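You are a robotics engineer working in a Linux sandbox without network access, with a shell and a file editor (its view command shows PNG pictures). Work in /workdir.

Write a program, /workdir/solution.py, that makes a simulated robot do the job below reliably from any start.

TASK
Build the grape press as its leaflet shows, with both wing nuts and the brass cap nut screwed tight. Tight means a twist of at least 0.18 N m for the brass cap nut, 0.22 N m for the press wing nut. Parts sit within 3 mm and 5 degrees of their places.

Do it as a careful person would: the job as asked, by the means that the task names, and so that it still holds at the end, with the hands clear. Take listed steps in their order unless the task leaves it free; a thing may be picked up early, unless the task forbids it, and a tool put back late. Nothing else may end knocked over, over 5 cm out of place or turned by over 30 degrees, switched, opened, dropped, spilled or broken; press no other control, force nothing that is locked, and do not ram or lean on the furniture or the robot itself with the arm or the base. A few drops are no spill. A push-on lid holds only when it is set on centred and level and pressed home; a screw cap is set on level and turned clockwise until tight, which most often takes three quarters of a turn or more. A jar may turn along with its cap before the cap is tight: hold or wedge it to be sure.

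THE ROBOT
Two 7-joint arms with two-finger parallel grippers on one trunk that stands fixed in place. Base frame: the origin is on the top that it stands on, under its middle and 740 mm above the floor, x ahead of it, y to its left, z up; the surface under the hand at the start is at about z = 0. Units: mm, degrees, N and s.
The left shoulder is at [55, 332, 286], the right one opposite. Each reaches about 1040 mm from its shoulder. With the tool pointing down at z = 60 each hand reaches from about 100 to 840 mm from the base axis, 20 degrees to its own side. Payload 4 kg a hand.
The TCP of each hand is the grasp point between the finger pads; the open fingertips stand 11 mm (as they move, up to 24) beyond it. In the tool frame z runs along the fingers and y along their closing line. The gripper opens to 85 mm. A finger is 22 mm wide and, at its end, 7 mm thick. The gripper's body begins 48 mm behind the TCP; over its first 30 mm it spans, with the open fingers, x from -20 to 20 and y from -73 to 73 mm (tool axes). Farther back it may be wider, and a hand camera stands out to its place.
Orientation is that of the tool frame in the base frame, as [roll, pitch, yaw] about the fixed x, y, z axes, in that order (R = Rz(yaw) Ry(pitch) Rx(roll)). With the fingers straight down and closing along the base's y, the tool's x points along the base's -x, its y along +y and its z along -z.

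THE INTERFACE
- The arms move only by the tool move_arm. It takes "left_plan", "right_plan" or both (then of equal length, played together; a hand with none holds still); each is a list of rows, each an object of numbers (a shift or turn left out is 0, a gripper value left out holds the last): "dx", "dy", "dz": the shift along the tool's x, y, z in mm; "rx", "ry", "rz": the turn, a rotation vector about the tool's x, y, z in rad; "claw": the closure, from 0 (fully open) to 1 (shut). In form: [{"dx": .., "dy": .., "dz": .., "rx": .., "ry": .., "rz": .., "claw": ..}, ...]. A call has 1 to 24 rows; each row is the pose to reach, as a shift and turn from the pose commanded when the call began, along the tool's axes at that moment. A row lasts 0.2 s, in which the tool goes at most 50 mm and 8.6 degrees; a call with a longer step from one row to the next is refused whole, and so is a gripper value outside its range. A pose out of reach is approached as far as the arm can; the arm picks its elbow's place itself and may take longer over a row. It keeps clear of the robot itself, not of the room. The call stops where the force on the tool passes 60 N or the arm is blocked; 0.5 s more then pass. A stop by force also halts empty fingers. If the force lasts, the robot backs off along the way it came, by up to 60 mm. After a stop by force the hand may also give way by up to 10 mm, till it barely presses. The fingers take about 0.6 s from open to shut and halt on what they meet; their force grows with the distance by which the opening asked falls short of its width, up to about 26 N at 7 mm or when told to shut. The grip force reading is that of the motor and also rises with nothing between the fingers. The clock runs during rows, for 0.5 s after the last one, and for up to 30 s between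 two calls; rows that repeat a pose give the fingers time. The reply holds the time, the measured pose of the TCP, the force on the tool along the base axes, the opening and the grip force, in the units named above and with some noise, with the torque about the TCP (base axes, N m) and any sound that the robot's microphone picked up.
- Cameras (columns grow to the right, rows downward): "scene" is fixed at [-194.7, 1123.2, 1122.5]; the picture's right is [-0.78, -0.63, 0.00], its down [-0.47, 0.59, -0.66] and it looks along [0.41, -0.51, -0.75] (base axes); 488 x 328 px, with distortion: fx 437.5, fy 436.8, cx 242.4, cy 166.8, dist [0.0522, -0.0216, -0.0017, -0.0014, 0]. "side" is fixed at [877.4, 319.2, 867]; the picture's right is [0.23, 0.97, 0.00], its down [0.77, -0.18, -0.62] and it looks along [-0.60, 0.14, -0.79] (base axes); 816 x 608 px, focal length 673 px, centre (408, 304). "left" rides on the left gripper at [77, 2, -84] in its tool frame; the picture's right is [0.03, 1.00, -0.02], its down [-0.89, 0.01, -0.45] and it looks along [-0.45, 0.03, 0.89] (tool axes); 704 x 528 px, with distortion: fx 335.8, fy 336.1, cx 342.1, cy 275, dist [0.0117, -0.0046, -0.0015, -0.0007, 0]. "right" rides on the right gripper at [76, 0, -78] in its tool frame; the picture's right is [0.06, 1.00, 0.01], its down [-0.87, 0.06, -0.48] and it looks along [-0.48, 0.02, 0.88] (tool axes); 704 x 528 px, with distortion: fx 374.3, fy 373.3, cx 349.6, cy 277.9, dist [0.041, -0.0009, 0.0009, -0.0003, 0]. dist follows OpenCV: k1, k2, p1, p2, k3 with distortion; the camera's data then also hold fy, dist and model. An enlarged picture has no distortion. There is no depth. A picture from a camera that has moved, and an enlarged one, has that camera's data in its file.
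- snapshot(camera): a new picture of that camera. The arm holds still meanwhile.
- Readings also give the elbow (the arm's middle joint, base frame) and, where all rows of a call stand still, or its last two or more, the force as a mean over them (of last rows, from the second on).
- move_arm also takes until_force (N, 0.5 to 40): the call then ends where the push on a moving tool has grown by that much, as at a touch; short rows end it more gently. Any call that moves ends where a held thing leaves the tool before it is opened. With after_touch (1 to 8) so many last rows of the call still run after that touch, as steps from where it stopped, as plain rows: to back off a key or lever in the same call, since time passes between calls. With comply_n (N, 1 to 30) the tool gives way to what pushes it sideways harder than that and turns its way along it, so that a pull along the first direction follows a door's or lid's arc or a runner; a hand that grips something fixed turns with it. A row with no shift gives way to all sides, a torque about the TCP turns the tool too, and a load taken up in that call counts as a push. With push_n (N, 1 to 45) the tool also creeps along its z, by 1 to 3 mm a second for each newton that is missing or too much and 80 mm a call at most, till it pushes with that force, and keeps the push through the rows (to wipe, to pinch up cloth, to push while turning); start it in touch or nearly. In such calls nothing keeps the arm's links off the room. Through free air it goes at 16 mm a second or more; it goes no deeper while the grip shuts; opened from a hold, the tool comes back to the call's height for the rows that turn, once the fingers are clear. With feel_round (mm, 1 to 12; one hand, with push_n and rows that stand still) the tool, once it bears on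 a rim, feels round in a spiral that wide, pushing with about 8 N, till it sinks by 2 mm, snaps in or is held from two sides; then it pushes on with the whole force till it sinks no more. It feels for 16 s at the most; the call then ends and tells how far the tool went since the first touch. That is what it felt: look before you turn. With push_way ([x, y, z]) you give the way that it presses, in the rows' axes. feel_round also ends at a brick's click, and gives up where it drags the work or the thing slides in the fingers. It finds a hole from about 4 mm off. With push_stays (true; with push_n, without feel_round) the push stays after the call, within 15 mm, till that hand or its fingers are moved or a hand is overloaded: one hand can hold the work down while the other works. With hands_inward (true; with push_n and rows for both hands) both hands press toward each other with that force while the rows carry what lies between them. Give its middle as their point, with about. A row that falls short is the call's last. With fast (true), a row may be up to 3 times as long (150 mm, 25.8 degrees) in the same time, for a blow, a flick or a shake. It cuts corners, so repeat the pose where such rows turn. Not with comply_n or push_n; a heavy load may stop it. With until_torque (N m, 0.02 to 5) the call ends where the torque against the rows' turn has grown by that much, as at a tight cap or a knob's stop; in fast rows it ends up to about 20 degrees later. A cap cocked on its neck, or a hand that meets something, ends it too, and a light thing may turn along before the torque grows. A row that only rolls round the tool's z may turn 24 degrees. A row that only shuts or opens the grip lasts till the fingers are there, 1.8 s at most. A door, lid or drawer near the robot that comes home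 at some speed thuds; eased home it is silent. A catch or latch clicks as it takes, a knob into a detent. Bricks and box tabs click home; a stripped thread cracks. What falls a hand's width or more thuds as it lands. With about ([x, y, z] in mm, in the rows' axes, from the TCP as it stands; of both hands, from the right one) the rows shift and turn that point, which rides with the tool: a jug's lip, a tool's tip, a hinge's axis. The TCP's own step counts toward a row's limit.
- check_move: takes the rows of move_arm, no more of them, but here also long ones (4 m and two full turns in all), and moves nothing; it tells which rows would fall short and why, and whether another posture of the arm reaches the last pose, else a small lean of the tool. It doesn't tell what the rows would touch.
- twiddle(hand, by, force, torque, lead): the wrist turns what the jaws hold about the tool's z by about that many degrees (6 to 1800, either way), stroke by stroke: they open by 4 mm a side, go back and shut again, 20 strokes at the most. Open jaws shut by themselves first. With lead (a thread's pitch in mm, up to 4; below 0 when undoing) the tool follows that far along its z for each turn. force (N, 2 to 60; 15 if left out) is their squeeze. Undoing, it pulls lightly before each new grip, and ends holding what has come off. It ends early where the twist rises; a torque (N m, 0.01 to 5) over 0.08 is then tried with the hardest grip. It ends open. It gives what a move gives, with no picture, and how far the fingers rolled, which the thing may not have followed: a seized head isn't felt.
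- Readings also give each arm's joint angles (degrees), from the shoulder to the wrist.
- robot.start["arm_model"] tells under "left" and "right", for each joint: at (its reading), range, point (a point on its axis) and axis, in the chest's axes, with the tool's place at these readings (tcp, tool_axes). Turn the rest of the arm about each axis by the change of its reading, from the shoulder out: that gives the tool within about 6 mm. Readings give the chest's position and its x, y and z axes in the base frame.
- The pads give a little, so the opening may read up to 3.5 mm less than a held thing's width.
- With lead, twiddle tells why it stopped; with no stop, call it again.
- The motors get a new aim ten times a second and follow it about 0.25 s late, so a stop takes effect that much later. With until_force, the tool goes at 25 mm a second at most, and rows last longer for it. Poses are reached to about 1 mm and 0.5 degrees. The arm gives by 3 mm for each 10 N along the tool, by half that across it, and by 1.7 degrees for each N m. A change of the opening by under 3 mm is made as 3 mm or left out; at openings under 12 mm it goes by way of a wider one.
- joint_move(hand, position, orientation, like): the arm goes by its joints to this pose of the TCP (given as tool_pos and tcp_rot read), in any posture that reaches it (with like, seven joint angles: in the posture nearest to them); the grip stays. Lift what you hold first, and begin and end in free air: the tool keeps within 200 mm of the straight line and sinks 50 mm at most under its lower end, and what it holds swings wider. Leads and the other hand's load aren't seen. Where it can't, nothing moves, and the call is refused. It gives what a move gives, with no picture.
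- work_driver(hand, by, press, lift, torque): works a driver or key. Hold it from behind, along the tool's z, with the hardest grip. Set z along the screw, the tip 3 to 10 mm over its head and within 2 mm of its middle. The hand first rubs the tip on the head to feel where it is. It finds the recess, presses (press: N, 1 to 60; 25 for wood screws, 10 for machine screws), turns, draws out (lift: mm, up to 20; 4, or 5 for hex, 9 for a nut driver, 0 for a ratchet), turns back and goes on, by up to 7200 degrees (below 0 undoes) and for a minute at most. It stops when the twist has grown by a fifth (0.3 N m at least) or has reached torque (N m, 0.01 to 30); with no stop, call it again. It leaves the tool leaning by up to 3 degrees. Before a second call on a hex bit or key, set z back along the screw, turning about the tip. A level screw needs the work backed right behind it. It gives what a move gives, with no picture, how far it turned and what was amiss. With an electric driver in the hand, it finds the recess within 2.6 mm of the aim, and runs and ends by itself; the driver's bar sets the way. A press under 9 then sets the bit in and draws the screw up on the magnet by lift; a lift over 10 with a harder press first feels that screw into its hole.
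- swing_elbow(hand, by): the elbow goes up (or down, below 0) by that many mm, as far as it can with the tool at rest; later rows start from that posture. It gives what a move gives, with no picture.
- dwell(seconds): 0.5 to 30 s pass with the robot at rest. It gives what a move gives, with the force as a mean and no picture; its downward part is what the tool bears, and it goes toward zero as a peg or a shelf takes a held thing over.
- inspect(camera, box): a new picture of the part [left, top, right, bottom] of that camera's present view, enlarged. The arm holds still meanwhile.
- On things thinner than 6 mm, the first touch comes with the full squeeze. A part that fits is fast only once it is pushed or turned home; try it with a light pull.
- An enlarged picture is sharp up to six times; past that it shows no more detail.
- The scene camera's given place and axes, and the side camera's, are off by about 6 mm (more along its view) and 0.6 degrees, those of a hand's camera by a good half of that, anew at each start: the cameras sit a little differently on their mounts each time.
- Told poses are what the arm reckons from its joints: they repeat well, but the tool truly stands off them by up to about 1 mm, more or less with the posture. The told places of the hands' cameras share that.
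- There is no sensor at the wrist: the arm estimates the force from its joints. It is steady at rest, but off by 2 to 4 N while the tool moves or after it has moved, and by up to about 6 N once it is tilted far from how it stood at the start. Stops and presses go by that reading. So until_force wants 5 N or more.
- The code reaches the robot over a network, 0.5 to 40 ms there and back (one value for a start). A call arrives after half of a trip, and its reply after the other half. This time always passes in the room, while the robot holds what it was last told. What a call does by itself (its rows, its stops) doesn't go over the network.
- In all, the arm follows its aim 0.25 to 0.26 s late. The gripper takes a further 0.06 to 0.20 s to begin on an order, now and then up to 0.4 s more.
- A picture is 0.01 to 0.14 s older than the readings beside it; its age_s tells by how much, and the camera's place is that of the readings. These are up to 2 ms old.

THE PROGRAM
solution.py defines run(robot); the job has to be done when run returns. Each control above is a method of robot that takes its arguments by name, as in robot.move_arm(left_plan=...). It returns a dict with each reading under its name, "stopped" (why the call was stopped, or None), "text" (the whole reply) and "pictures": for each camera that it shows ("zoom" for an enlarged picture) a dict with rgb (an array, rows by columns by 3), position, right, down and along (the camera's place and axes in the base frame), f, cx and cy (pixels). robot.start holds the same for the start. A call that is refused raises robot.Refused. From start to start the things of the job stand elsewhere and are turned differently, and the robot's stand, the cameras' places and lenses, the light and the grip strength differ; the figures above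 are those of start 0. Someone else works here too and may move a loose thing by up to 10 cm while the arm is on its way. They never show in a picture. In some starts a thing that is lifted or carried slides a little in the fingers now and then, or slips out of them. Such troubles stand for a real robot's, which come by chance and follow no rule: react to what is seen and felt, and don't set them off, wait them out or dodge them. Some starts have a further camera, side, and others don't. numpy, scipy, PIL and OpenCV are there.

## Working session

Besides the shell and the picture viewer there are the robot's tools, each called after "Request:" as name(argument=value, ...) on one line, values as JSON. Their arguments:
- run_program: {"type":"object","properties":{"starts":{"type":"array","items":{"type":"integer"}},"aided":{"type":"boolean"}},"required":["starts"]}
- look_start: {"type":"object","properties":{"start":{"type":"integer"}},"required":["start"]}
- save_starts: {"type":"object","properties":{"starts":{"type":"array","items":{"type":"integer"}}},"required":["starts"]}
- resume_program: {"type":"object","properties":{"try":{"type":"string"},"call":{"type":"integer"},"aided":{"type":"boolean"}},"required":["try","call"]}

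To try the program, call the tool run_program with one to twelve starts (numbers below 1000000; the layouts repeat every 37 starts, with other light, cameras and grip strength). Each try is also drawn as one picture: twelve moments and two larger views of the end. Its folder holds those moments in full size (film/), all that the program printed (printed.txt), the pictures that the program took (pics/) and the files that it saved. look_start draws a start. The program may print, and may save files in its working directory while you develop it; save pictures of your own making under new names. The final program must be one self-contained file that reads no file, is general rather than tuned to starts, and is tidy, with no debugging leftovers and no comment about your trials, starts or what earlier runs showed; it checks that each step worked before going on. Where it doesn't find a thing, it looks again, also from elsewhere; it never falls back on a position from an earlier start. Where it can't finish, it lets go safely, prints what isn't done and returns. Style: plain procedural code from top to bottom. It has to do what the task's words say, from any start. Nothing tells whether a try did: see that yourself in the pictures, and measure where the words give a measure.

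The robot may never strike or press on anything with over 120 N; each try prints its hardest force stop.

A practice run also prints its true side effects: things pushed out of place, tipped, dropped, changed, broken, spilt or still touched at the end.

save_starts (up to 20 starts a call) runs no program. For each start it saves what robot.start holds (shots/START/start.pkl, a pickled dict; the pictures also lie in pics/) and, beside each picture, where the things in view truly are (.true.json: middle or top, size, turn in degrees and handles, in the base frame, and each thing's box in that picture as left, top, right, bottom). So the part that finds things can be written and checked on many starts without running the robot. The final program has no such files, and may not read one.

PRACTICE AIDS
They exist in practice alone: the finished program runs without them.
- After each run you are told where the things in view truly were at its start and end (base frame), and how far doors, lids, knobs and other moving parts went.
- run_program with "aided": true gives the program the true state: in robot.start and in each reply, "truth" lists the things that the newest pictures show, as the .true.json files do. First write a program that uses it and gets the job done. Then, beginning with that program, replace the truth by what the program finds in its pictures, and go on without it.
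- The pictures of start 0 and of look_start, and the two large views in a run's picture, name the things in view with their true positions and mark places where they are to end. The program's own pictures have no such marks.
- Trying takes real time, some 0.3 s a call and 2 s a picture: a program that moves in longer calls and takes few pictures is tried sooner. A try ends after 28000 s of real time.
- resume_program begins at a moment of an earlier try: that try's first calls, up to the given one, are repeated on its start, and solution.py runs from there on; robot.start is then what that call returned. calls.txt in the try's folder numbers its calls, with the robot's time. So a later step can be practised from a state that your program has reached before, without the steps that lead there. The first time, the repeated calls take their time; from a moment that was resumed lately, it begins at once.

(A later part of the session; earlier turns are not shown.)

```bash
cd /workdir && cat src/h_run.py
```

```text
# ---------------------------------------------------------------- keeping track of the parts

ON_SEAT = (2, 2, 0.7, 1.5, 1.5, 3)


def close_look(job, hand, name, pose):
    return look(job, hand, middle_of(job, name, pose), view_radius(name))


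def right_way_up(job, picture, sighting, screens):
    """The cap nut has much the same outline either way up; it stands on its dome if the edges of its bore match too."""
    other = fit_round(job, [picture], "cap nut", upended(job, "cap nut", sighting.pose), AT_REST, screens)
    domed, bored = sorted((sighting, other), key=lambda each: lean_of(each.pose))
    return bored if bored.score > domed.score - 0.08 else domed


def sight(job, hand, part, seated=False):
    """A close look at a part; tells whether it was seen near its known pose, and corrects that."""
    facts, screens, fallen = PARTS[part.name], bodies(job, but=part), is_fallen(part.pose)
    picture, stave = close_look(job, hand, part.name, part.pose), part.name == "stave" and not fallen
    level = not stave and is_near(part.pose, lying(job, part.name, part.pose), 4, 1)
    spread = np.array(ON_SEAT if seated else ON_TABLE if level else IN_RACK)
    if not (facts.period or fallen):
        spread[5] = 0
    turning = 90 if facts.lookalike and level else 12
    found = locate(job, picture, part.name, part.pose, 6 if stave else 12, turning, spread, 2, screens)
    best = best_of(found + [fit_round(job, [picture], part.name, guess, np.minimum(spread, (2, 2, 2, 2, 2, 8)), screens)
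                            for guess in (leanings(part.pose) if stave else [part.pose])])
    if best.score < facts.sure or best.share < 0.4:
        return False
    if part.name == "cap nut" and not seated and abs(best.pose[2, 2]) > 0.9:
        best = right_way_up(job, picture, best, screens)
    part.pose = best.pose @ turn(z=180 * (abs(yaw_of(inv(part.pose) @ best.pose)) > 90))
    return True


def sight_held(job, plan):
    """Sinks a little and measures how the part sits in the fingers, where it may have slid and swung.

    Only the edges that keep their place in the picture while the hand sinks are the part's."""
    name, hand, screens = plan.part.name, plan.hand, bodies(job, but=plan.part)
    before = close_look(job, hand, name, tool_pose(job, hand) @ plan.held)
    move(job, hand, shift(z=-30) @ tool_pose(job, hand), 15, until_force=15)
    picture = take_picture(job, hand, before.frame)
    picture.edges = np.where(before.edges[..., 2:] < picture.edges[..., 2:], before.edges, picture.edges)
    firm = 2 if name == "hoop" else 0.5
    twist = {"wing nut": 8, "hoop": 0.3}.get(name, 2 * (PARTS[name].period > 0))
    spread = (2, 2, 1, *((firm, 3) if abs(plan.grasp.tool[1, 1]) > 0.7 else (3, firm)), twist)
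    best = fit_round(job, [picture], name, picture.tool @ plan.held, spread, screens)
    if best.score < PARTS[name].sure + 0.2:
        pinch = shift(z=fingertip(plan.grasp.width) - 6)
        slides = [pinch @ shift(x, 0, z) @ turn(y=angle) @ inv(pinch) @ plan.held
                  for x, z, angle in itertools.product((-5, 0, 5), (0, 5, 10), range(-16, 17, 8))]
        for held in slides + [plan.held @ turn(z=twist * steps) for steps in (-3, -2, 2, 3)]:
            slid = fit(job, [picture], name, picture.tool @ held, spread, 2, screens)
            if slid.score > best.score + 0.03:
                best = slid
    if best.score < 0.75 * PARTS[name].sure:
        return False
    plan.held = inv(picture.tool) @ best.pose
    return True


def sight_started(job, plan):
    """Measures, without backing off, how far a part has gone onto its seat; tells whether it was seen there."""
    name = plan.part.name
    picture = close_look(job, plan.hand, name, plan.goal)
    best = best_of(fit_round(job, [picture], name, shift(z=z) @ plan.goal, (2, 2, 2, 2, 2, 0.3)) for z in (0, 5, 10))
    if best.score > PARTS[name].sure:
        plan.part.pose, plan.held = best.pose, inv(picture.tool) @ best.pose
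    return best.score > PARTS[name].sure


def move_base(job, pose):
    """Notes the base's pose, and with it the poses of the parts that sit on it."""
    for thing in job.things:
        if thing.seat is not None:
            thing.pose = placed_on(job, pose, thing.seat)


def sight_seat(job, plan):
    """Measures the goal from where the hand is now, by the thing that takes the part; tells whether that was there."""
    facts, on_base = PARTS[plan.part.name], inv(job.base.pose) @ plan.goal
    host = min(named(job, facts.host), key=lambda thing: apart(thing.pose, plan.goal))
    if plan.seat[2, 3] > 150:
        picture = look(job, plan.hand, plan.goal[:3, 3], facts.radius + 45)
    else:
        picture = look(job, plan.hand, apply(job.base.pose, (0, 0, 60)), 140)
    spread = (2, 2, 0.3, 0.02, 0.02, 0.5 * (host.name != "washer"))
    best = fit_round(job, [picture], host.name, host.pose, spread, bodies(job, but=host))
    if best.score > PARTS[host.name].sure:
        move_base(job, best.pose @ inv(host.pose) @ job.base.pose)
        plan.goal = job.base.pose @ on_base
    return best.score > PARTS[host.name].sure or best.share < 0.15


# ---------------------------------------------------------------- handling parts

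def holds(job, plan):
    width = plan.grasp.width
    return max(0.7 * width, width - 4) < opening(job, plan.hand) < width + 3 + abs(plan.grasp.slant) / 3


def drag(job, plan):
    """Presses the shut fingertips on the part and pulls it along."""
    hand, start, end = plan.hand, plan.source @ plan.grasp.tool, plan.goal @ plan.grasp.tool
    if visit(job, hand, start @ shift(z=-HOVER)):
        set_opening(job, hand, 0)
        if move(job, hand, start @ shift(z=-3), 5, until_force=12):
            way = [start] * 5 + paced(line(start, end), 6)
            follow(job, hand, way, push_n=9, push_way=(-start[2, :3]).tolist(), until_force=20)
        move(job, hand, tool_pose(job, hand) @ shift(z=-HOVER), 25)
        set_opening(job, hand, 85)
    job.failed.append((hand, start))
    find_again(job, plan.part, plan.goal)


def take(job, plan):
    """Grips the part, if it still lies where it was planned for."""
    hand, part, grasp = plan.hand, plan.part, plan.grasp
    part.pose = plan.source
    if visit(job, hand, part.pose @ grasp.before @ shift(z=-HOVER)):
        set_opening(job, hand, 85)
        if not sight(job, hand, part):
            find_again(job, part, part.pose)
        if not is_near(plan.source, part.pose, 6, 8):
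            return False
        tool = part.pose @ grasp.before
        set_opening(job, hand, grasp.open)
        if move(job, hand, tool @ shift(z=-35), until_force=15) and move(job, hand, tool, 5, until_force=12):
            picture = close_look(job, hand, part.name, part.pose)
            best = fit_round(job, [picture], part.name, part.pose, AT_REST, bodies(job, but=part))
            if best.score > 0.6 * PARTS[part.name].sure:
                pinched = apply(inv(picture.tool) @ best.pose, grasp.centre) * (1, 0, 1)
                plan.source = best.pose
                plan.held = shift(*pinched - apply(inv(grasp.tool), grasp.centre)) @ inv(grasp.tool)
                set_opening(job, hand, 0)
                if holds(job, plan):
                    return True
                set_opening(job, hand, grasp.open)
        move(job, hand, tool @ shift(z=-HOVER))
    job.failed.append((hand, part.pose @ grasp.before))
    return False


def lower(job, plan, goal, lead):
    """Lowers the held part till it bears on something, eases off, and tells how far it stays above the goal."""
    hand, tool, here = plan.hand, goal @ inv(plan.held), tool_pose(job, plan.hand)
    above = shift(z=(here - tool)[2, 3]) @ tool
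    way = paced(line(here, above), 15) + paced(line(above, shift(z=lead + 5) @ tool), 15)
    if not follow(job, hand, way, until_force=15):
        return UNFIT
    if move(job, hand, shift(z=-1.5) @ tool, 3, until_force=PARTS[plan.part.name].push):
        here = tool_pose(job, hand)
        follow(job, hand, [shift(z=(here - tool)[2, 3] + 1.5) @ here])
    return (tool_pose(job, hand) - tool)[2, 3]


def circling(radii, period):
    """Level shifts that go round a point at these radii, once in so many rows."""
    return [shift(*apply(turn(z=360 * row / period), (radius, 0, 0))) for row, radius in enumerate(radii, 1)]


def stir(job, hand):
    """Circles under a light push, so that a nut that has come down on the end of its screw drops on."""
    radii = np.interp(range(1, 25), (0, 4, 18, 23), (0, 1.5, 1.5, 0))
    follow(job, hand, [aside @ tool_pose(job, hand) for aside in circling(radii, 10)], push_n=4)


def insert(job, plan):
    """Carries the held part to the press and tells whether it got onto its seat, or is ready to be fastened there."""
    hand, name = plan.hand, plan.part.name
    lead = PARTS[name].lead * job.size
    for aside in ((0, 0), (1.5, 0), (-1.5, 0), (0, 1.5), (0, -1.5), (3, 0), (-3, 0)):
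        go = move if any(aside) else travel
        if not (holds(job, plan) and go(job, hand, shift(z=PARTS[name].hover) @ plan.goal @ inv(plan.held))):
            break
        plan.part.pose = tool_pose(job, hand) @ plan.held
        if not sight_seat(job, plan):
            find_again(job, job.base, job.base.pose)
            move_base(job, job.base.pose)
            return False
        if not (holds(job, plan) and sight_held(job, plan)):
            break
        short = 0 if name == "hoop" else lower(job, plan, plan.goal @ shift(*aside), lead)
        if short < (lead + 3 if "nut" in name else 7):
            if short > lead - 0.5:
                stir(job, hand)
            return holds(job, plan)
    if holds(job, plan):
        job.failed.append((hand, plan.goal @ plan.grasp.tool))
    return False


def set_down(job, plan, place):
    """Carries the held part to a place on the table or in the rack, and tells whether it rests there."""
    plan.seat, plan.goal = None, place
    hover = shift(z=PARTS[plan.part.name].hover) @ place @ inv(plan.held)
    if not visit(job, plan.hand, hover) and holds(job, plan) and is_near(tool_pose(job, plan.hand), hover, 200, 60):
        move(job, plan.hand, hover, 15, until_force=15)
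    return holds(job, plan) and is_near(tool_pose(job, plan.hand), hover, 40, 10) and lower(job, plan, place, 22) < 12


def carry(job, plan):
    """Lifts the held part and tells whether it got onto the press; else it is set down on its way, or put back."""
    inserted, places = False, [plan.source] if plan.seat is not None else [plan.goal, plan.source]
    try:
        move(job, plan.hand, shift(z=40) @ tool_pose(job, plan.hand), 12)
        inserted = plan.seat is not None and insert(job, plan)
    finally:
        for place in places:
            if inserted or not holds(job, plan) or set_down(job, plan, place):
                break
    return inserted


def let_go(job, plan):
    """Opens the fingers, backs off and notes the part's pose; tells whether it stands at its goal or its source."""
    hand, part = plan.hand, plan.part
    part.pose = tool_pose(job, hand) @ plan.held
    places = [place for place in (plan.goal, plan.source) if apart(part.pose, place) < 20 and not is_fallen(place)]
    if places and not is_started(part, plan.goal):
        part.pose = places[0] @ turn(z=yaw_of(inv(places[0]) @ part.pose))
    set_opening(job, hand, max(plan.grasp.open, opening(job, hand)))
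    if tool_pose(job, hand)[2, 3] < TRAVEL_HEIGHT - HOVER:
        move(job, hand, tool_pose(job, hand) @ shift(z=-HOVER), 25)
    return len(places) > 0


def press_hoop(job, plan):
    """Presses the hoop onto the staves. Held by one lug, it has to be leaned to its far side and stirred."""
    hand, lug, rows = plan.hand, shift(*plan.grasp.centre), np.arange(1, 97)
    leans = np.interp(rows, (6, 30, 84, 94), (0, 5, 5, 0)) * np.sign(plan.grasp.centre[1])
    asides = circling(np.interp(rows, (6, 18, 76, 86), (0, 3, 3, 0)), 12)
    for depth in (13.5, 15, 17, 19):
        height = min((tool_pose(job, hand) @ plan.held - plan.goal)[2, 3], 18)
        move(job, hand, shift(z=height) @ plan.goal @ inv(plan.held), 15)
        heights = np.interp(rows, (0, 6, 40, 84, 94), (height, height / 2, -depth, -depth, -1))
        follow(job, hand, [plan.goal @ aside @ shift(z=z) @ lug @ turn(x=lean) @ inv(lug) @ inv(plan.held)
                           for z, lean, aside in zip(heights, leans, asides)], until_force=30)
        if not sight_started(job, plan):
            break
        height = (plan.part.pose - plan.goal)[2, 3]
        if height < 1.5 and lean_of(plan.part.pose) < 2:
            if holds(job, plan):
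                move(job, hand, shift(z=height) @ plan.goal @ inv(plan.held), 1)
            return True
        if not holds(job, plan):
            break
    return False


def screw_wing_nut(job, plan):
    """Turns the held wing nut down by half turns. It is tight when the torque rises with its wings against the pads."""
    hand, held = plan.hand, plan.held
    held = turn(z=-wrap(yaw_of(held), 180)) @ shift(*-held[:3, 3]) @ held
    held[:3, 3] = plan.held[:3, 3]
    first = nut = tool_pose(job, hand) @ held
    begin, stops = wrap(yaw_of(inv(nut) @ plan.goal) - 105) + 105, 0
    for _ in range(26):
        angles = np.linspace(0, np.clip(225 - begin, 10, 180), 25)[1:]
        rows = [{"rz": float(np.radians(angle)), "dz": float(STUD_PITCH * angle / 360)} for angle in angles]
        pushing = {"push_n": 6} if nut[2, 3] > first[2, 3] - 1 else {}
        ran = send(job, hand, rows, about=held[:3, 3].tolist(), until_torque=0.6, **pushing)
        set_opening(job, hand, 62)
        picture = look(job, hand, nut[:3, 3], 45)
        unslipped = picture.tool @ held
        best = best_of(fit(job, [picture], "wing nut", unslipped @ turn(z=lag), (2, 2, 2, 1, 1, 8), 1.5)
                       for lag in range(-24, 57, 8))
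        if best.score < PARTS["wing nut"].sure:
            return False
        nut, plan.held = best.pose, inv(picture.tool) @ best.pose
        stops = stops + 1 if not ran and yaw_of(inv(unslipped) @ nut) > 24 else 0
        if stops == 2:
            return True
        start = shift(*first[:2, 3], nut[2, 3]) @ turn(z=yaw_of(plan.goal))
        now, begin = wrap(yaw_of(inv(unslipped) @ start) - 105) + 105, wrap(yaw_of(inv(nut) @ start) - 75, 180) + 75
        way_back = [start @ turn(z=-angle) @ inv(held) for angle in np.linspace(now, begin, 12)]
        follow(job, hand, way_back, fast=True)
        follow(job, hand, way_back[-1:])
        set_opening(job, hand, 0)
    return False


def twiddle(job, plan, rest, **how):
    """Turns the cap nut by strokes and sets the open fingers straight again; tells whether the nut bore the twist."""
    job.reading = job.robot.twiddle(hand=plan.hand, lead=SPINDLE_PITCH, **how)
    borne = "torque asked" in (job.reading["stopped"] or "")
    set_opening(job, plan.hand, plan.grasp.open)
    move(job, plan.hand, rest @ turn(z=yaw_of(inv(rest) @ tool_pose(job, plan.hand))), 5, until_force=12)
    return borne


def screw_cap_nut(job, plan):
    """Turns the held cap nut down till it has twice borne the twist, then as hard as the pads allow.

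    The fingertips are kept low on the nut, but off the handle."""
    here, stops = tool_pose(job, plan.hand), 0
    rest = shift(z=(plan.goal @ inv(plan.held) - here)[2, 3] + 1.5) @ here
    for _ in range(16):
        stops = stops + 1 if twiddle(job, plan, rest, by=300, force=20, torque=0.2) else 0
        twiddle(job, plan, rest, by=60, force=60, torque=0.35)
        if stops == 2:
            return sight_started(job, plan)
    return False


def is_seated(plan):
    """Whether the part is at its goal. A nut is judged by its height, as tightening it may shift the whole press."""
    part, middle = plan.part, shift(*SHAPES[plan.part.name].points.mean(0))
    if "nut" in part.name:
        return is_started(part, plan.goal) and abs((part.pose - plan.goal)[2, 3]) < 3
    return is_near(part.pose @ middle, plan.goal @ middle, 3, 5)


def mount(job, name, seat):
    """Puts a part on its seat, and tries again till it is seen to sit there."""
    fasten = {"hoop": press_hoop, "wing nut": screw_wing_nut, "cap nut": screw_cap_nut}.get(name)
    for _ in range(16):
        plan = plan_for(job, name, seat)
        if plan.cost >= UNFIT:
            raise Stuck(f"the {name} is out of reach")
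        if not plan.grasp.width:
            drag(job, plan)
            continue
        if not take(job, plan):
            continue
        part = plan.part
        try:
            inserted = plan.seat is not None and is_started(part, plan.goal) or carry(job, plan)
            fast = not fasten or inserted and fasten(job, plan)
        finally:
            known = let_go(job, plan)
        if not (known and sight(job, plan.hand, part, inserted)):
            places = [shift(z=2) @ plan.goal, plan.source] if inserted else [plan.source]
            find_again(job, part, *places)
        elif inserted and not is_seated(plan):
            sight_seat(job, plan)
        if plan.seat is not None and fast and is_seated(plan):
            part.seat = seat @ turn(z=yaw_of(inv(job.base.pose @ seat) @ part.pose))
            move_base(job, job.base.pose)
            return
    raise Stuck(f"the {name} could not be fitted")


# ---------------------------------------------------------------- the job

def new_job(robot):
    job = Record(robot=robot, reading=robot.start, cameras={}, size=1.0, things=[], views_used=[], failed=[],
                 base=Record(name="base", pose=None, seat=np.eye(4)))
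    for hand in SIDE:
        shot = robot.start["pictures"][hand]
        told = inv(tool_pose(job, hand)) @ camera_pose(shot)
        job.cameras[hand] = Record(told=told, mount=told, focal=shot["f"], centre=np.array([shot["cx"], shot["cy"]]),
                                   frame=np.array(shot["rgb"].shape[1::-1]))
    job.hand = min(SIDE, key=lambda hand: tool_pose(job, hand)[1, 3] * SIDE[hand])
    return job


def build_order(job):
    """The parts and their seats in the leaflet's order. The slots that are hardest to get at are filled first."""
    def stretch(seat):
        goal = placed_on(job, job.base.pose, seat)
        return abs(min(apart(goal, shift(*shoulder)) for shoulder in SHOULDER.values()) - 480)

    slots = [turn(z=36 * slot) @ shift(SLOT_RADIUS, 0, FLOOR) @ turn(z=90) for slot in range(10)]
    return ([("strainer", shift(z=FLOOR))]
            + [("stave", slot) for slot in slots[::5] + sorted(slots[1:5] + slots[6:], key=stretch, reverse=True)]
            + [("hoop", shift(z=117)), ("crossbar", shift(z=116))]
            + [("washer", shift(side * POST, 0, 176)) for side in (1, -1)]
            + [("wing nut", shift(side * POST, 0, 184)) for side in (1, -1)]
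            + [("handle", shift(z=194)), ("cap nut", shift(z=208))])


def run(robot):
    job = new_job(robot)
    try:
        for _ in range(3):
            find_base(job)
            if calibrate(job):
                break
        else:
            raise Stuck("the base could not be measured")
        survey(job)
        find_staves(job)
        for name, seat in build_order(job):
            mount(job, name, seat)
    except (Stuck, robot.Refused) as reason:
        loose = [thing.name for thing in job.things if thing.seat is None and "rack" not in thing.name]
        print(f"Not done, as {reason}. Still to be fitted:", ", ".join(loose) or "all parts")
    for hand in sorted(SIDE, key=lambda hand: hand != job.hand):
        with contextlib.suppress(robot.Refused):
            park(job, hand)
```

```bash
cd /workdir && cat src/g_plan.py
```

```text
# ---------------------------------------------------------------- choosing grips

HOVER = 85
UNFIT = 1000
TILTS = (0, -10, 10, -20, 20, -32, 32, -40, 40, -48, 48, -56)


@functools.cache
def cloud(name):
    """Points all over a part, for keeping clear of it."""
    points = np.vstack([outline(SHAPES[name], np.array(eye))[0] for eye in ((1e4, 0, 0), (0, 1e4, 0))])
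    return points[np.unique((points / 4).round(), axis=0, return_index=True)[1]]


def obstacles(job, but=None):
    """Points on all that a hand must keep clear of."""
    leaflet = [(0.55 * z - 5, y, z) for z in range(0, 310, 12) for y in range(-228, 229, 12)]
    return np.vstack([COLUMNS.points, apply(job.leaflet, leaflet)]
                     + [apply(sized(job, thing.pose), cloud(thing.name)) for thing in job.things if thing is not but])


def clearance(tool, width, points):
    """The distance from the gripper to the nearest of the points that stand higher than its fingertips."""
    lowest = apply(tool, [(x, 0, fingertip(width)) for x in (-11, 11)])[:, 2].min()
    local = apply(inv(tool), points[points[:, 2] > lowest])
    local = local[(abs(local[:, :2]) < (125, 95)).all(1)]
    return min((local @ solid.planes[:, :3].T + solid.planes[:, 3]).max(1).min(initial=20)
               for solid in fingers(width).solids + WRIST_SOLIDS)


def is_hemmed_in(hand, tool, width):
    """Whether the arm would meet the other arm or the mast at a tool pose, or the gripper would on its way up."""
    shoulder, other = SHOULDER[hand][:2], SHOULDER[OTHER[hand]][:2]
    arm = np.linspace(shoulder, apply(tool, (0, 0, -WRIST_TO_TCP))[:2], 30)
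    if norm(arm - other, axis=1).min() < 115 or norm(arm - (-110, 0), axis=1).min() < 110:
        return True
    points = COLUMNS.points[(norm(COLUMNS.points[:, :2] - tool[:2, 3], axis=1) < 250)
                            & ((norm(COLUMNS.points[:, :2] - shoulder, axis=1) > 100) | (COLUMNS.points[:, 2] < 400))]
    polar = to_polar(hand, tool)
    return len(points) > 0 and any(clearance(from_polar(hand, raised(hand, polar, height)), width, points) < 0
                                   for height in np.linspace(150, TRAVEL_HEIGHT, 4))


def awkwardness(job, hand, tool, width, points, rise):
    """The cost of working at a tool pose, from which the hand must be able to back off and to rise."""
    lean = lean_of(tool @ DOWN)
    corners = [CAMERA_CORNER] + [(x, side * (width / 2 + 7), fingertip(width) - 6) for x in (-9, 9) for side in (-1, 1)]
    if lean > 59 or apply(tool, corners)[:, 2].min() < job.base.pose[2, 3] + 3:
        return UNFIT
    poses = [tool, tool @ shift(z=-HOVER), shift(z=rise) @ tool]
    if any(leeway(hand, pose, 172) < 0 for pose in poses):
        return UNFIT
    if lean > 35 and norm(points - apply(tool, (0, 0, -WRIST_TO_TCP)), axis=1).min() < 110:
        return UNFIT
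    points = points[norm(points[:, :2] - tool[:2, 3], axis=1) < 130 + 2 * lean + points[:, 2]]
    gap = min(clearance(pose, width, points) for pose in poses + [tool @ shift(z=-HOVER / 2)])
    if gap < -3 or is_hemmed_in(hand, poses[1], width):
        return UNFIT
    crowding = 20 - clearance(tool, width, np.vstack([job.clutter + (0, 0, z) for z in (20, 45)]))
    failures = sum(4 + 8 * (other == hand and is_near(pose, tool, 30, 25))
                   for other, pose in job.failed if norm((pose - tool)[:3, 3]) < 20)
    strain = max(0, *(15 - leeway(hand, pose) for pose in poses))
    tightness = 20 / gap - 1 if gap > 1 else 45 - 10 * gap
    return (lean / 15) ** 2 + (strain / 10) ** 2 + tightness + crowding * (1 + (lean / 22) ** 2) / 15 + failures


def top_at(points, spot):
    return points[norm((points - spot)[:, :2], axis=1) < 18, 2].max()


def grasp_at(job, place, frame, tilt, room, play, slant=0, risk=0):
    """A grasp, with the tool's pose in the part's frame before and after the pads have taken out its slant."""
    width = place.width * job.size
    inset = min(room / (np.cos(np.radians(tilt)) + abs(np.sin(np.radians(tilt)))), 13)
    corner = max(0, 11 - inset) * np.clip(tilt / 25, -1, 1)
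    reach = turn(y=tilt) @ DOWN @ shift(-corner, 0, inset - fingertip(width))
    return Record(before=frame @ turn(x=-slant) @ reach, tool=frame @ reach, tilt=tilt, slant=slant,
                  centre=frame[:3, 3], width=width, open=round(width + play), risk=risk + 2.5 * (14 - play))


def grasps(job, name, pose):
    """All the ways to take a part that stands upright."""
    for place, tilt, play in itertools.product(PARTS[name].grips, TILTS, (14, 6)):
        for yaw in place.yaws:
            yield grasp_at(job, place, shift(*place.centre * job.size) @ turn(z=yaw), tilt, place.room * job.size, play)


def rescues(job, name, pose):
    """All the ways to take a fallen part with a level closing line: as deep as may be, or else just by its top."""
    points = apply(sized(job, pose), cloud(name))
    floor = max(points[:, 2].min(), job.base.pose[2, 3])
    for place in PARTS[name].grips + PARTS[name].rescues:
        centre = apply(sized(job, pose), place.centre)
        lever = norm((centre - middle_of(job, name, pose))[:2])
        for yaw, tilt in itertools.product(place.yaws, TILTS):
            x, y, z, _ = (pose @ turn(z=yaw))[2]
            frame = shift(*place.centre * job.size) @ turn(z=yaw) @ turn(y=np.degrees(np.arctan2(x, z)))
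            slant = np.degrees(np.arctan2(y, np.hypot(x, z)))
            depths = (floor + 0.5, 14, 0), (floor + 0.5, 6, 0), (top_at(points, centre) - 5, 8, 10 + 2 * abs(tilt))
            for level, play, risk in depths if abs(slant) < 30 else ():
                risk += abs(slant) / 10 + lever / 2
                grasp = grasp_at(job, place, frame, tilt, centre[2] - level, play, slant, risk)
                if PARTS[name].radius < 30 or clearance(pose @ grasp.before, grasp.open, points) > 0:
                    yield grasp


def presses(job, name, pose):
    """The ways to set the shut fingertips on the top of a part, in the form of grasps."""
    points = apply(sized(job, pose), cloud(name))
    centres = np.unique([place.centre for place in PARTS[name].grips + PARTS[name].rescues], axis=0)
    for centre in apply(sized(job, pose), centres):
        top = shift(*centre[:2], top_at(points, centre))
        for yaw, tilt in itertools.product(ANY_YAW, TILTS):
            tool = inv(pose) @ top @ turn(z=yaw) @ turn(y=tilt) @ DOWN @ shift(-11 * np.sign(tilt), 0, -fingertip(0))
            yield Record(before=tool, tool=tool, tilt=tilt, risk=norm(centre - points.mean(0)) / 10, width=0, open=0)


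def is_started(part, goal):
    """Whether a part that fastens has begun to go onto its seat, so that it must not be lifted."""
    return (part.name == "hoop" or "nut" in part.name) and is_near(part.pose, goal, 16, 360)


def best_plan(job, part, source, goals, seat=None, ways=grasps):
    """The least awkward hand and grasp that take a part from a pose to one of the goals.

    On its seat a nut needs room to turn. A tilt that brings the camera low spoils the view."""
    points, screwed = obstacles(job, but=part), seat is not None and "nut" in part.name

    def least_cost(grasp):
        return grasp.risk + (grasp.tilt / 15) ** 2

    def cost_at(hand, tool, width, rise):
        key = id(part), hand, (tool.round(2) + 0).tobytes(), width, rise
        if key not in job.costs:
            job.costs[key] = awkwardness(job, hand, tool, width, points, rise)
        return job.costs[key]

    best = Record(cost=UNFIT, part=part)
    for grasp, hand in itertools.product(sorted(ways(job, part.name, source), key=least_cost), SIDE):
        if screwed and (grasp.tilt or grasp.width > 35) or least_cost(grasp) > best.cost:
            continue
        taking = (cost_at(hand, source @ grasp.before, grasp.open, 40 * (ways is not presses)) + grasp.risk
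                  + 0.3 * (hand != job.hand) + max(0, grasp.tilt - 20) * (0.3 if seat is None else 1))
        for goal in goals:
            if taking < best.cost:
                tools = [goal @ turn(z=-angle) @ grasp.tool for angle in range(0, 201 if screwed else 1, 40)]
                cost = taking + max(cost_at(hand, tool, grasp.open, PARTS[part.name].hover) for tool in tools)
                if cost < best.cost:
                    best = Record(cost=cost, part=part, hand=hand, grasp=grasp, source=source, goal=goal, seat=seat)
    return best


def cheapest(plans):
    return min(plans, key=lambda plan: plan.cost)


def dearer(plan, extra):
    return Record(**vars(plan) | {"cost": plan.cost + extra})


def table_bounds(job):
    """The lines round the area that is surely table."""
    spots = [middle_of(job, thing.name, thing.pose) for thing in job.things] + [job.leaflet[:3, 3], *SHOULDER.values()]
    return ConvexHull(np.array(spots)[:, :2]).equations


def free_spots(job, part, goal):
    """Spots to set a part down between the hand that is nearest to it and the hand that is nearest to its goal."""
    points, bounds = np.vstack([obstacles(job, but=part), job.clutter]), table_bounds(job)
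    shoulders = [min(SHOULDER.values(), key=lambda shoulder: norm(shoulder[:2] - pose[:2, 3]))
                 for pose in (part.pose, goal)]

    def cost(spot):
        room = norm(points[:, :2] - spot[:2], axis=1).min() - PARTS[part.name].radius
        stretch = max(abs(norm(shoulder[:2] - spot[:2]) - 480) for shoulder in shoulders)
        return UNFIT if room < 15 or (bounds @ (*spot[:2], 1)).max() > 0 else (stretch / 130) ** 4 + 60 / room

    spots = []
    for spot in sorted(spots_round(job.base.pose[:3, 3], 500, 25), key=cost):
        if len(spots) < 10 and cost(spot) < UNFIT and all(norm(spot - other) > 85 for other in spots):
            spots.append(spot)
    return spots


def drag_plan(job, part):
    """How to drag a part that can't be gripped over the bare table, to where it has more room."""
    own, bounds = apply(sized(job, part.pose), cloud(part.name)), table_bounds(job)
    points = np.vstack([obstacles(job, but=part), job.clutter + (0, 0, 6)])
    tree = KDTree(points[points[:, 2] > own[:, 2].min() + 4])

    def cost(pull):
        way, end = np.linspace(own + 4 * pull / norm(pull), own + pull, 30), own.mean(0) + pull
        if tree.query(way)[0].min() < 2.5 or own[:, 2].min() > job.base.pose[2, 3] + 5:
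            return UNFIT
        return 60 + 500 / (norm((tree.data - end)[:, :2], axis=1).min() + 5) + max(0, *bounds @ (*end[:2], 1))

    pulls = sorted([apply(turn(z=yaw), (length, 0, 0)) for yaw in ANY_YAW for length in (12, 50, 100)], key=cost)
    return cheapest(dearer(best_plan(job, part, part.pose, [shift(*pull) @ part.pose], ways=presses), cost(pull))
                    for pull in pulls[:5])


def righting_plan(job, part, goal):
    """How to stand a fallen part up, or to lay it where that can be done. A squat part tips the last bit by itself."""
    def places(pose):
        pose = resting(job, part.name, np.zeros(3), pose)
        return [shift(*spot) @ turn(z=yaw) @ pose for spot in spots for yaw in ANY_YAW]

    def righting(pose):
        share = 1 if part.name == "stave" else min(0.74, 92 / lean_of(pose))
        return best_plan(job, part, pose, places(turn(*swing(pose[:3, 2], (0, 0, 1)) * share) @ pose), ways=rescues)

    spots = free_spots(job, part, goal)
    sources = [part.pose] + [upended(job, part.name, part.pose)] * PARTS[part.name].reversible
    best = cheapest(map(righting, sources))
    if best.cost < 55 or best_plan(job, part, part.pose, [part.pose], ways=rescues).cost >= UNFIT:
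        return best
    relays = [place for place in places(part.pose)[:90] if righting(place).cost < 45]
    return cheapest([best, dearer(best_plan(job, part, part.pose, relays, ways=rescues), 45)])


def likenesses(name, pose, free=False):
    """The poses that are as good as this one for a part; a free one may have any turn."""
    return [pose @ turn(z=yaw) for yaw in (ANY_YAW if free or not PARTS[name].period else (0, 180))]


def with_relay(job, best, parts, goals, seat):
    """The plan, or a better one that first sets one of the parts down where another hand or grip can take it."""
    for part in sorted(parts, key=lambda part: part is not best.part):
        for spot in free_spots(job, part, goals[0])[:5] if best.cost > 16 else []:
            for place in [shift(*spot) @ turn(z=yaw) for yaw in range(0, max(PARTS[part.name].period, 1), 45)]:
                onward = best_plan(job, part, place, goals, seat).cost + 8
                if onward < best.cost:
                    relay = best_plan(job, part, part.pose, likenesses(part.name, place))
                    best = cheapest([best, dearer(relay, onward)])
    return best


def fitting_plan(job, parts, goals, seat):
    """How to bring one of these upright parts to a seat. Those that stand in the way of others come first."""
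    def urgency(part):
        gaps = [apart(part.pose, other.pose) for other in parts if other is not part]
        return min(*gaps, apart(part.pose, job.base.pose) - 90, 35)

    plans = []
    for part in sorted(parts, key=urgency):
        plans.append(best_plan(job, part, part.pose, goals, seat))
        if plans[-1].cost < 7:
            break
    return with_relay(job, cheapest(plans), parts, goals, seat)


def plan_for(job, name, seat):
    """How to bring a loose part to a seat, or a step nearer. A fallen part comes first, unless it is hard to reach."""
    def or_drag(plan):
        return plan if plan.cost < 70 else cheapest([plan, drag_plan(job, plan.part)])

    goal, job.costs = placed_on(job, job.base.pose, seat), {}
    goals, loose = likenesses(name, goal, "nut" in name), [thing for thing in named(job, name) if thing.seat is None]
    loose = [part for part in loose if is_on(job, job.base, shift(*middle_of(job, name, part.pose)), 0)] or loose
    plans = [or_drag(righting_plan(job, part, goal)) for part in loose if is_fallen(part.pose)]
    upright = [part for part in loose if not is_fallen(part.pose)]
    if not upright or any(plan.cost < 90 for plan in plans):
        return cheapest(plans)
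    for part in upright:
        if is_started(part, goal):
            ends = [end for end in goals if "nut" in name or is_near(end, part.pose, 16, 95)]
            return best_plan(job, part, part.pose, ends, seat)
    return cheapest(plans + [or_drag(fitting_plan(job, upright, goals, seat))])
```

```bash
cd /workdir && cat src/f_survey.py
```

```text
# ---------------------------------------------------------------- finding things

class Stuck(Exception):
    """The job can't go on."""


LOOSE_PARTS = {"full rack": 1, "crossbar": 1, "hoop": 1, "strainer": 1, "handle": 1,
               "wing nut": 2, "washer": 2, "cap nut": 1}
ON_TABLE = (5, 5, 0.7, 0.1, 0.1, 10)
AT_REST = (1.5, 1.5, 0.7, 0.3, 0.3, 2)
IN_RACK = (3, 3, 0.7, 1.5, 1.5, 8)
PERCHED = (4, 4, 4, 8, 8, 8)
MAP_CELL, MAP_SIDE = 3, 400


def placed_on(job, pose, seat):
    """The pose of a seat that is given at nominal size in the frame of another pose."""
    return sized(job, pose) @ seat @ inv(sized(job, np.eye(4)))


def resting(job, name, spot, pose):
    """A part's pose, shifted so that it rests on a spot."""
    points = apply(sized(job, pose), SHAPES[name].points)
    return shift(*spot[:2] - points.mean(0)[:2], spot[2] - points[:, 2].min()) @ pose


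def lowest_of(job, name, pose):
    return apply(sized(job, pose), SHAPES[name].points)[:, 2].min()


def spot_under(job, name, pose):
    return np.r_[middle_of(job, name, pose)[:2], job.base.pose[2, 3]]


def lying(job, name, pose):
    """The nearest pose in which a part can rest on the bare table."""
    ups = [(turn(x=lean) @ turn(z=roll + yaw))[2, :3] for lean, roll in [(0, 0), *PARTS[name].falls]
           for yaw in range(0, 360, PARTS[name].period or 2)]
    up = max(ups, key=lambda up: up @ pose[2, :3])
    return resting(job, name, spot_under(job, name, pose), pose @ turn(*swing(up, pose[2, :3])))


def upended(job, name, pose):
    return placed_on(job, pose, shift(z=SHAPES[name].points[:, 2].max()) @ turn(x=180))


def bodies(job, things=None, but=None):
    return [(SHAPES[thing.name], sized(job, thing.pose)) for thing in things or job.things if thing is not but]


def named(job, name):
    return [thing for thing in job.things if thing.name == name]


def leanings(pose, along=(0,)):
    """A stave's pose, and those when it tips against either wall of its pocket and by these angles along it."""
    return [pose @ shift(z=12) @ turn(x, y) @ shift(z=-12) for x in (0, -5, 5) for y in along]


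def apart(a, b):
    return norm(a[:2, 3] - b[:2, 3])


def off_robot(hand, tool):
    """Whether a pose high over the table keeps the hand and the wrist well away from the robot's columns."""
    return all(norm((x, y) - SHOULDER[hand][:2]) > 190 and (x > 200 or y * SIDE[hand] > 450 and x > -100)
               for x, y, _ in apply(tool, [(0, 0, 0), (0, 0, -WRIST_TO_TCP)]))


def spots_round(centre, radius, spacing):
    steps = np.arange(-radius, radius + 1, spacing)
    spots = np.array([centre + (x, y, 0) for x in steps for y in steps if np.hypot(x, y) <= radius])
    return spots[spots[:, 0] > -110]


def sweep(job, centre, radius):
    """Yields pictures, from places not used before, that together show the table round a point."""
    spots = spots_round(centre, radius, radius / 10)
    views = []
    for view in itertools.product(SIDE, range(-75, 111, 15), (300, 420, 540), range(-150, 151, 60)):
        hand, bearing, distance, twist = view
        tool = from_polar(hand, (bearing * SIDE[hand], distance, 400, 0, 0, twist))
        if off_robot(hand, tool) and view not in job.views_used[-30:]:
            views.append((view, tool, (abs(seen_at(job, hand, tool, spots) - (0.5, 0.31)) < (0.42, 0.23)).all(1)))
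    wanted = 2 - norm(spots - centre, axis=1) / radius
    while True:
        view, tool, shown = max(views, key=lambda entry: wanted @ entry[2] * (1 if entry[0][0] == job.hand else 0.6))
        if wanted @ shown < 4:
            return
        wanted[shown] = 0
        job.views_used.append(view)
        visit(job, view[0], tool)
        width, height = job.cameras[view[0]].frame
        for left in (0, 0.375 * width):
            yield take_picture(job, view[0], (left, 0, left + 0.625 * width, 0.625 * height))


def view_radius(name):
    return max(60 if name == "stave" else 45, PARTS[name].radius + 20)


def aim_of(picture, height):
    return shift(*on_plane(picture, np.array(picture.image.shape[1::-1]) / 2, height))


def views_of(job, hands, point, count):
    """Hands and tool poses that show a point: the steepest view first, then each as unlike the others as can be."""
    options = []
    leans = [np.eye(4)] + [turn(22 * np.cos(a), 22 * np.sin(a)) for a in np.arange(8) * np.pi / 4]
    for hand, lean, yaw, aside in itertools.product(hands, leans, range(0, 360, 40), (-0.45, 0, 0.45)):
        lens = job.cameras[hand].mount
        for depth in range(330, 750, 50):
            tool = shift(*point) @ lean @ turn(z=yaw) @ DOWN @ shift(*-apply(lens, depth * np.array([aside, -0.3, 1])))
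            if tool[2, 3] > TRAVEL_HEIGHT and leeway(hand, tool) > 3 and off_robot(hand, tool):
                eye = (tool @ lens)[:3, 3] - point
                options.append(Record(view=(hand, tool), effort=norm(eye[:2]) + depth + 600 + 150 * (hand != job.hand),
                                      traits=np.r_[tool[:2, 0], 3 * tool[:2, 2], eye[:2] / 250, 2 * aside]))
                break
    chosen = sorted(options, key=lambda option: option.effort)[:1]
    while 0 < len(chosen) < min(count, len(options)):
        gains = [min(norm(option.traits - other.traits) for other in chosen) / option.effort for option in options]
        chosen.append(options[np.argmax(gains)])
    return [option.view for option in chosen]


def find_base(job):
    """Finds the press's base roughly, starting where the scene camera points."""
    scene = camera_pose(job.robot.start["pictures"]["scene"])
    centre = scene[:3, 3] - scene[:3, 2] * scene[2, 3] / scene[2, 2]
    centre[:2] = np.clip(centre[:2], (200, -500), (450, 500))
    for picture in itertools.chain.from_iterable(sweep(job, centre, radius) for radius in (300, 400, 800)):
        for job.size in (0.95, 1.03):
            best = locate(job, picture, "base", aim_of(picture, 0), 330, 180, (20, 20, 25, 0.4, 0.4, 5), 2)[0]
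            if best.score > PARTS["base"].sure and best.share > 0.6:
                eye = picture.pose[:3, 3]
                stretch = eye[2] / (eye[2] - best.pose[2, 3])
                job.size *= stretch
                job.base.pose = shift(*eye + (best.pose[:3, 3] - eye) * stretch) @ turn(z=yaw_of(best.pose))
                return
    raise Stuck("the base was not found")


def adjust(job, sightings):
    """Fits the base's pose, the kit's size and the cameras' mounts to the sightings, and tells the misfit."""
    def unpack(values):
        mounts = {hand: nudged(job.cameras[hand].told, step) for hand, step in zip(SIDE, values[5:].reshape(2, 6))}
        return job.base.pose @ shift(*values[:3]) @ turn(z=values[3]), 1 + values[4] / 100, mounts

    def misfits(values):
        base, stretch, mounts = unpack(values)
        errors = [inv(tool) @ base @ inv(shift(*seen[:3, 3] * (stretch - 1)) @ seen) @ inv(mounts[hand])
                  for hand, tool, seen in sightings]
        return np.concatenate([np.r_[error[:3, 3] / 0.5, turn_of(error) / 0.07] for error in errors]
                              + [values[5:] / np.tile(np.repeat((6, 0.5), 3), 2)])

    solution = least_squares(misfits, np.zeros(17), loss="soft_l1")
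    job.base.pose, stretch, mounts = unpack(solution.x)
    job.size *= stretch
    for hand in SIDE:
        job.cameras[hand].mount = mounts[hand]
    return np.median(abs(solution.fun))


def calibrate(job):
    """Looks at the base from many sides to learn its pose, the kit's size and how the hand cameras truly sit."""
    middle = apply(job.base.pose, (0, 0, 75))
    pictures = []
    for hand in sorted(SIDE, key=lambda hand: hand != job.hand):
        for _, tool in sorted(views_of(job, [hand], middle, 7), key=lambda view: posture(*view)[3]):
            visit(job, hand, tool)
            pictures.append((hand, look(job, hand, middle, 150)))
    for heights in ((-15, 0, 15), (0,)):
        sightings = []
        for hand, picture in pictures:
            picture.pose = picture.tool @ job.cameras[hand].mount
            best = best_of(locate(job, picture, "base", shift(z=z) @ job.base.pose, 41, 3, (15, 15, 15, 1, 1, 3), 2)[0]
                           for z in heights)
            if best.score > PARTS["base"].sure:
                sightings.append((hand, picture.tool, inv(picture.pose) @ best.pose))
        if len(sightings) < 5:
            return False
        misfit = adjust(job, sightings)
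    return misfit < 2


def add_to_map(job, layers, picture):
    """Adds up, seen from above: the number of views, the rise from table to paper colour, and the sharp edges."""
    corner, counts = job.base.pose[:3, 3] - np.array([1, 1, 0]) * MAP_SIDE * MAP_CELL / 2, (MAP_SIDE, MAP_SIDE)
    pale = cv2.medianBlur(picture.image @ np.float32([-1, 0, 2]), 5)
    pale, covered = plan_view(picture, pale, corner, MAP_CELL, counts)
    pale = cv2.morphologyEx(pale, cv2.MORPH_CLOSE, np.ones((5, 5)))
    rise = cv2.Sobel(pale, -1, 1, 0) + 1j * cv2.Sobel(pale, -1, 0, 1)
    sharp = abs(edge_field(cv2.morphologyEx(picture.image, cv2.MORPH_CLOSE, np.ones((9, 9))))) > 0.005
    sharp = plan_view(picture, cv2.dilate(np.uint8(sharp), np.ones((15, 15))), corner + (0, 0, 20), MAP_CELL, counts)[0]
    layers += covered * np.array([covered, rise / (abs(rise) + 2), sharp])


def read_map(job, layers):
    """Finds the leaflet by its lower edge, which faces the base, and the patches where other things lie."""
    views, half = layers[0].real, MAP_SIDE // 2
    across, along = np.meshgrid(*[(np.arange(MAP_SIDE) - half) * MAP_CELL] * 2)
    edges = []
    for yaw in range(0, 360, 2):
        rise = (layers[1] * np.exp(-1j * np.radians(yaw))).real / (views + 0.5)
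        rise = cv2.warpAffine(rise, cv2.getRotationMatrix2D((half, half), yaw, 1), rise.shape)
        rise = cv2.blur(rise, (3, 400 // MAP_CELL)) * (across > 130) * (np.hypot(across, along) < 450)
        edges.append((rise.max(), yaw, across.flat[rise.argmax()], along.flat[rise.argmax()]))
    _, yaw, x, y = max(edges)
    job.leaflet = shift(*job.base.pose[:3, 3]) @ turn(z=yaw) @ shift(x, y)
    busy = cv2.morphologyEx(np.uint8(layers[2].real > 0.55 * views), cv2.MORPH_CLOSE, np.ones((5, 5)))
    busy = cv2.morphologyEx(busy, cv2.MORPH_OPEN, cv2.getStructuringElement(cv2.MORPH_ELLIPSE, (21, 21)))[::3, ::3] > 0
    job.clutter = job.base.pose[:3, 3] + np.dstack([across, along, 0 * along])[::3, ::3][busy]


def is_on(job, thing, pose, margin):
    """Whether a pose lies within a margin of a thing's footprint."""
    return (SHAPES[thing.name].footprint @ (*apply(inv(sized(job, thing.pose)), pose[:3, 3])[:2], 1)).max() < margin


def is_taken(job, pose, things):
    """Whether a sighting falls on the leaflet, the robot or one of these things."""
    x, y, _ = apply(inv(job.leaflet), pose[:3, 3])
    return (0 < x < 400 and abs(y) < 190 or norm(COLUMNS.points[:, :2] - pose[:2, 3], axis=1).min() < 5
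            or any(is_on(job, thing, pose, 8) for thing in things))


def sightings_in(job, picture, name):
    count, share = (6, 0.95) if PARTS[name].radius < 65 else (2, 0.6)
    found = locate(job, picture, name, aim_of(picture, job.base.pose[2, 3]), 330, 180, ON_TABLE, count)
    return [sighting for sighting in found if sighting.score > PARTS[name].sure and sighting.share > share]


def survey(job):
    """Finds all the loose parts, and what else stands round the base. Its spout is reckoned with on both sides."""
    layers = np.zeros((3, MAP_SIDE, MAP_SIDE), complex)
    sightings = {name: [] for name in LOOSE_PARTS}
    for radius in (480, 480, 560, 700):
        for picture in sweep(job, job.base.pose[:3, 3], radius):
            add_to_map(job, layers, picture)
            for name in LOOSE_PARTS:
                sightings[name] += sightings_in(job, picture, name)
        read_map(job, layers)
        job.things, missing = [job.base], []
        for name, count in LOOSE_PARTS.items():
            for sighting in sorted(sightings[name], key=lambda sighting: -sighting.score * sighting.share ** 0.3):
                in_range = apart(sighting.pose, job.base.pose) < radius + 60
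                if count and in_range and not is_taken(job, sighting.pose, job.things):
                    job.things.append(Record(name=name, pose=sighting.pose, seat=None))
                    count -= 1
            missing += [name] * count
        if not missing:
            break
    else:
        raise Stuck("not found: " + ", ".join(missing))
    for thing in job.things:
        if PARTS[thing.name].radius > 40:
            job.clutter = job.clutter[norm(job.clutter - thing.pose[:3, 3], axis=1) > PARTS[thing.name].radius + 25]
    job.things += [Record(name="spout", pose=job.base.pose @ seat, seat=seat) for seat in (turn(), turn(z=180))]


def find_staves(job):
    """Finds the rack and each stave on it. Wood on wood shows poorly, so several views have to agree."""
    rack = named(job, "full rack")[0]
    rack.name, best_score, pictures, guesses, staves = "rack", 0, [], [], []
    for hand, tool in views_of(job, SIDE, apply(rack.pose, (0, 0, 70)), 6):
        visit(job, hand, tool)
        picture = look(job, hand, apply(rack.pose, (0, 0, 70)), 135)
        pictures.append(picture)
        best = locate(job, picture, "full rack", rack.pose, 100, 180, ON_TABLE)[0]
        if best.score > best_score:
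            rack.pose, best_score = best.pose, best.score
        screens = bodies(job)
        found = [fit(job, [picture], "stave", guess, IN_RACK, 1.5, screens)
                 for seat in RACK_SEATS for guess in leanings(placed_on(job, rack.pose, seat))]
        found += locate(job, picture, "stave", placed_on(job, rack.pose, shift(z=10)), 125, 12, IN_RACK, 25, screens)
        guesses += [sighting.pose for sighting in found if sighting.score > 0.2 and is_on(job, rack, sighting.pose, 3)]
        if len(pictures) < 3:
            continue
        agreed, staves = [fit(job, pictures, "stave", guess, IN_RACK, 1, screens) for guess in guesses], []
        for sighting in sorted(agreed, key=lambda sighting: -sighting.score):
            if not any(is_on(job, stave, sighting.pose, 6) for stave in staves):
                staves.append(Record(name="stave", pose=sighting.pose, seat=None, score=sighting.score))
        if len(staves) >= 10 and staves[9].score > 0.24:
            break
    if len(staves) < 10:
        raise Stuck("not all staves were found")
    job.things += staves[:10]


def wipe_out(job, picture, things):
    """Wipes the edges of these things out of a picture."""
    known, screens = np.zeros((*picture.image.shape[:2], 2), np.float32), bodies(job, things)
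    for thing in things:
        view = edges_in_view(job, picture, thing.name, thing.pose, screens)
        ends = [apply(sized(job, thing.pose), view.points + along * view.ways) for along in (-2, 2)]
        for a, b in zip(*project(picture, ends)):
            doubled = -np.exp(2j * np.angle((b - a) @ (1, 1j)))
            cv2.line(known, a.round().astype(int), b.round().astype(int), (doubled.real, doubled.imag), 5)
    picture.edges[(known * picture.edges[..., :2]).sum(2) > 0.85 * picture.edges[..., 2], :2] = 0


def fresh(job, name, sightings, others, count):
    """The best sightings of a part, without those that fall on a better one or on one of the other things."""
    middles, kept = [middle_of(job, thing.name, thing.pose) for thing in others], []
    for sighting in sorted(sightings, key=lambda sighting: -sighting.score):
        if (len(kept) < count and sighting.share > 0.45 and not is_taken(job, sighting.pose, [])
                and norm(middles - middle_of(job, name, sighting.pose), axis=1).min() > 10
                and not any(is_near(sighting.pose, better.pose, 20, 20) for better in kept)):
            kept.append(sighting)
    return kept


def guesses_in(job, picture, name, spot, others):
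    """The poses, upright or fallen over, that a picture suggests for a part near a spot of the table."""
    upright = locate(job, picture, name, shift(*spot), 220, 180, ON_TABLE, 12 if PARTS[name].radius < 65 else 2)
    yaws = np.arange(0, 360, 700 / norm(np.ptp(SHAPES[name].points, axis=0)))
    tumbles = PARTS[name].falls + PARTS[name].props
    poses = [resting(job, name, spot + (x, y, 0), turn(z=yaw) @ turn(x=lean) @ turn(z=roll))
             for x, y, yaw, (lean, roll) in itertools.product((-120, 0, 120), (-120, 0, 120), yaws, tumbles)]
    fallen = sorted(slide_into_place(job, picture, name, poses, 70), key=lambda sighting: sighting.score)[-400:]
    fallen = [fit(job, [picture], name, sighting.pose, PERCHED, 2) for sighting in fallen]
    return [sighting.pose for sighting in fresh(job, name, upright, others, 3) + fresh(job, name, fallen, others, 6)]


def pictures_of(job, point, radius, count, known):
    """Pictures from several sides of what lies round a point, without the edges of the known things."""
    pictures = []
    for hand, tool in views_of(job, SIDE, point, count):
        visit(job, hand, tool)
        pictures.append(look(job, hand, point, radius))
        wipe_out(job, pictures[-1], known)
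    return pictures


def settle(job, pictures, name, guess, heights, others):
    """The fit of a part on the table or, where that matches much better, on something at one of these heights.

    The pictures disagree by a millimetre or two, so each of them gives its score with a shift of its own."""
    ray, screens = pictures[0].pose[:3, 3] - middle_of(job, name, guess), bodies(job, others)
    level = fit(job, pictures, name, lying(job, name, guess), ON_TABLE, 2, screens)
    perched = best_of(fit(job, pictures, name, shift(*ray * z / ray[2]) @ guess, PERCHED, 2, screens) for z in heights)
    perched = fit_round(job, pictures, name, perched.pose, (0.8, 0.8, 0.8, 5, 5, 5), screens)
    for sighting in (level, perched):
        singles = [fit(job, [picture], name, sighting.pose, AT_REST, 1, screens) for picture in pictures]
        scores, shares = np.transpose([(single.score, single.share) for single in singles])
        sighting.score = scores @ shares / max(shares.sum(), 1.5)
    sunk = job.base.pose[2, 3] - lowest_of(job, name, perched.pose)
    return perched if perched.score > level.score + 0.07 and sunk < 4 and name != "base" else level


def search(job, name, spot, others):
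    """The likeliest places of a part near a spot, by what several wide views agree on; each as a list of poses."""
    pictures, sightings = pictures_of(job, spot + (0, 0, 20), 180, 4, others), []
    for index, picture in enumerate(pictures):
        sightings += [settle(job, pictures[index:] + pictures[:index], name, guess, range(0, 140, 10), others)
                      for guess in guesses_in(job, picture, name, spot, others)]
    places = []
    for sighting in fresh(job, name, [sighting for sighting in sightings if sighting.score > 0.25], others, 20):
        middle = middle_of(job, name, sighting.pose)
        near = [poses for poses in places if norm(middle_of(job, name, poses[0]) - middle) < 20]
        if near:
            near[0].append(sighting.pose)
        else:
            places.append([sighting.pose] + [upended(job, name, sighting.pose)] * (PARTS[name].radius < 30))
    return places[:4]


def find_again(job, part, *places):
    """Looks for a part at these places, then in ever wider circles. Enlarged pictures have to bear out a find."""
    others = [thing for thing in job.things if thing is not part and (part is not job.base or thing.seat is None)]
    name, centre = part.name, spot_under(job, part.name, part.pose)
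    spots = sorted(spots_round(centre, 540, 180), key=lambda spot: norm(spot - centre))
    searched = (poses for spot in spots for poses in search(job, name, spot, others))
    for poses in itertools.chain([leanings(place, (0, -8, 8, -16, 16)) for place in places], searched):
        if pictures := pictures_of(job, middle_of(job, name, poses[0]), view_radius(name), 3, others):
            best = best_of(settle(job, pictures, name, pose, (-3, 0, 3), others) for pose in poses)
            if best.score > min(0.4, PARTS[name].sure + 0.08):
                reverse = PARTS[name].reversible and lean_of(best.pose) > 90
                pose = upended(job, name, best.pose) if reverse else best.pose
                part.pose = pose @ turn(z=180 * (abs(yaw_of(inv(part.pose) @ pose)) > 90))
                return
    raise Stuck(f"the {name} is lost")
```

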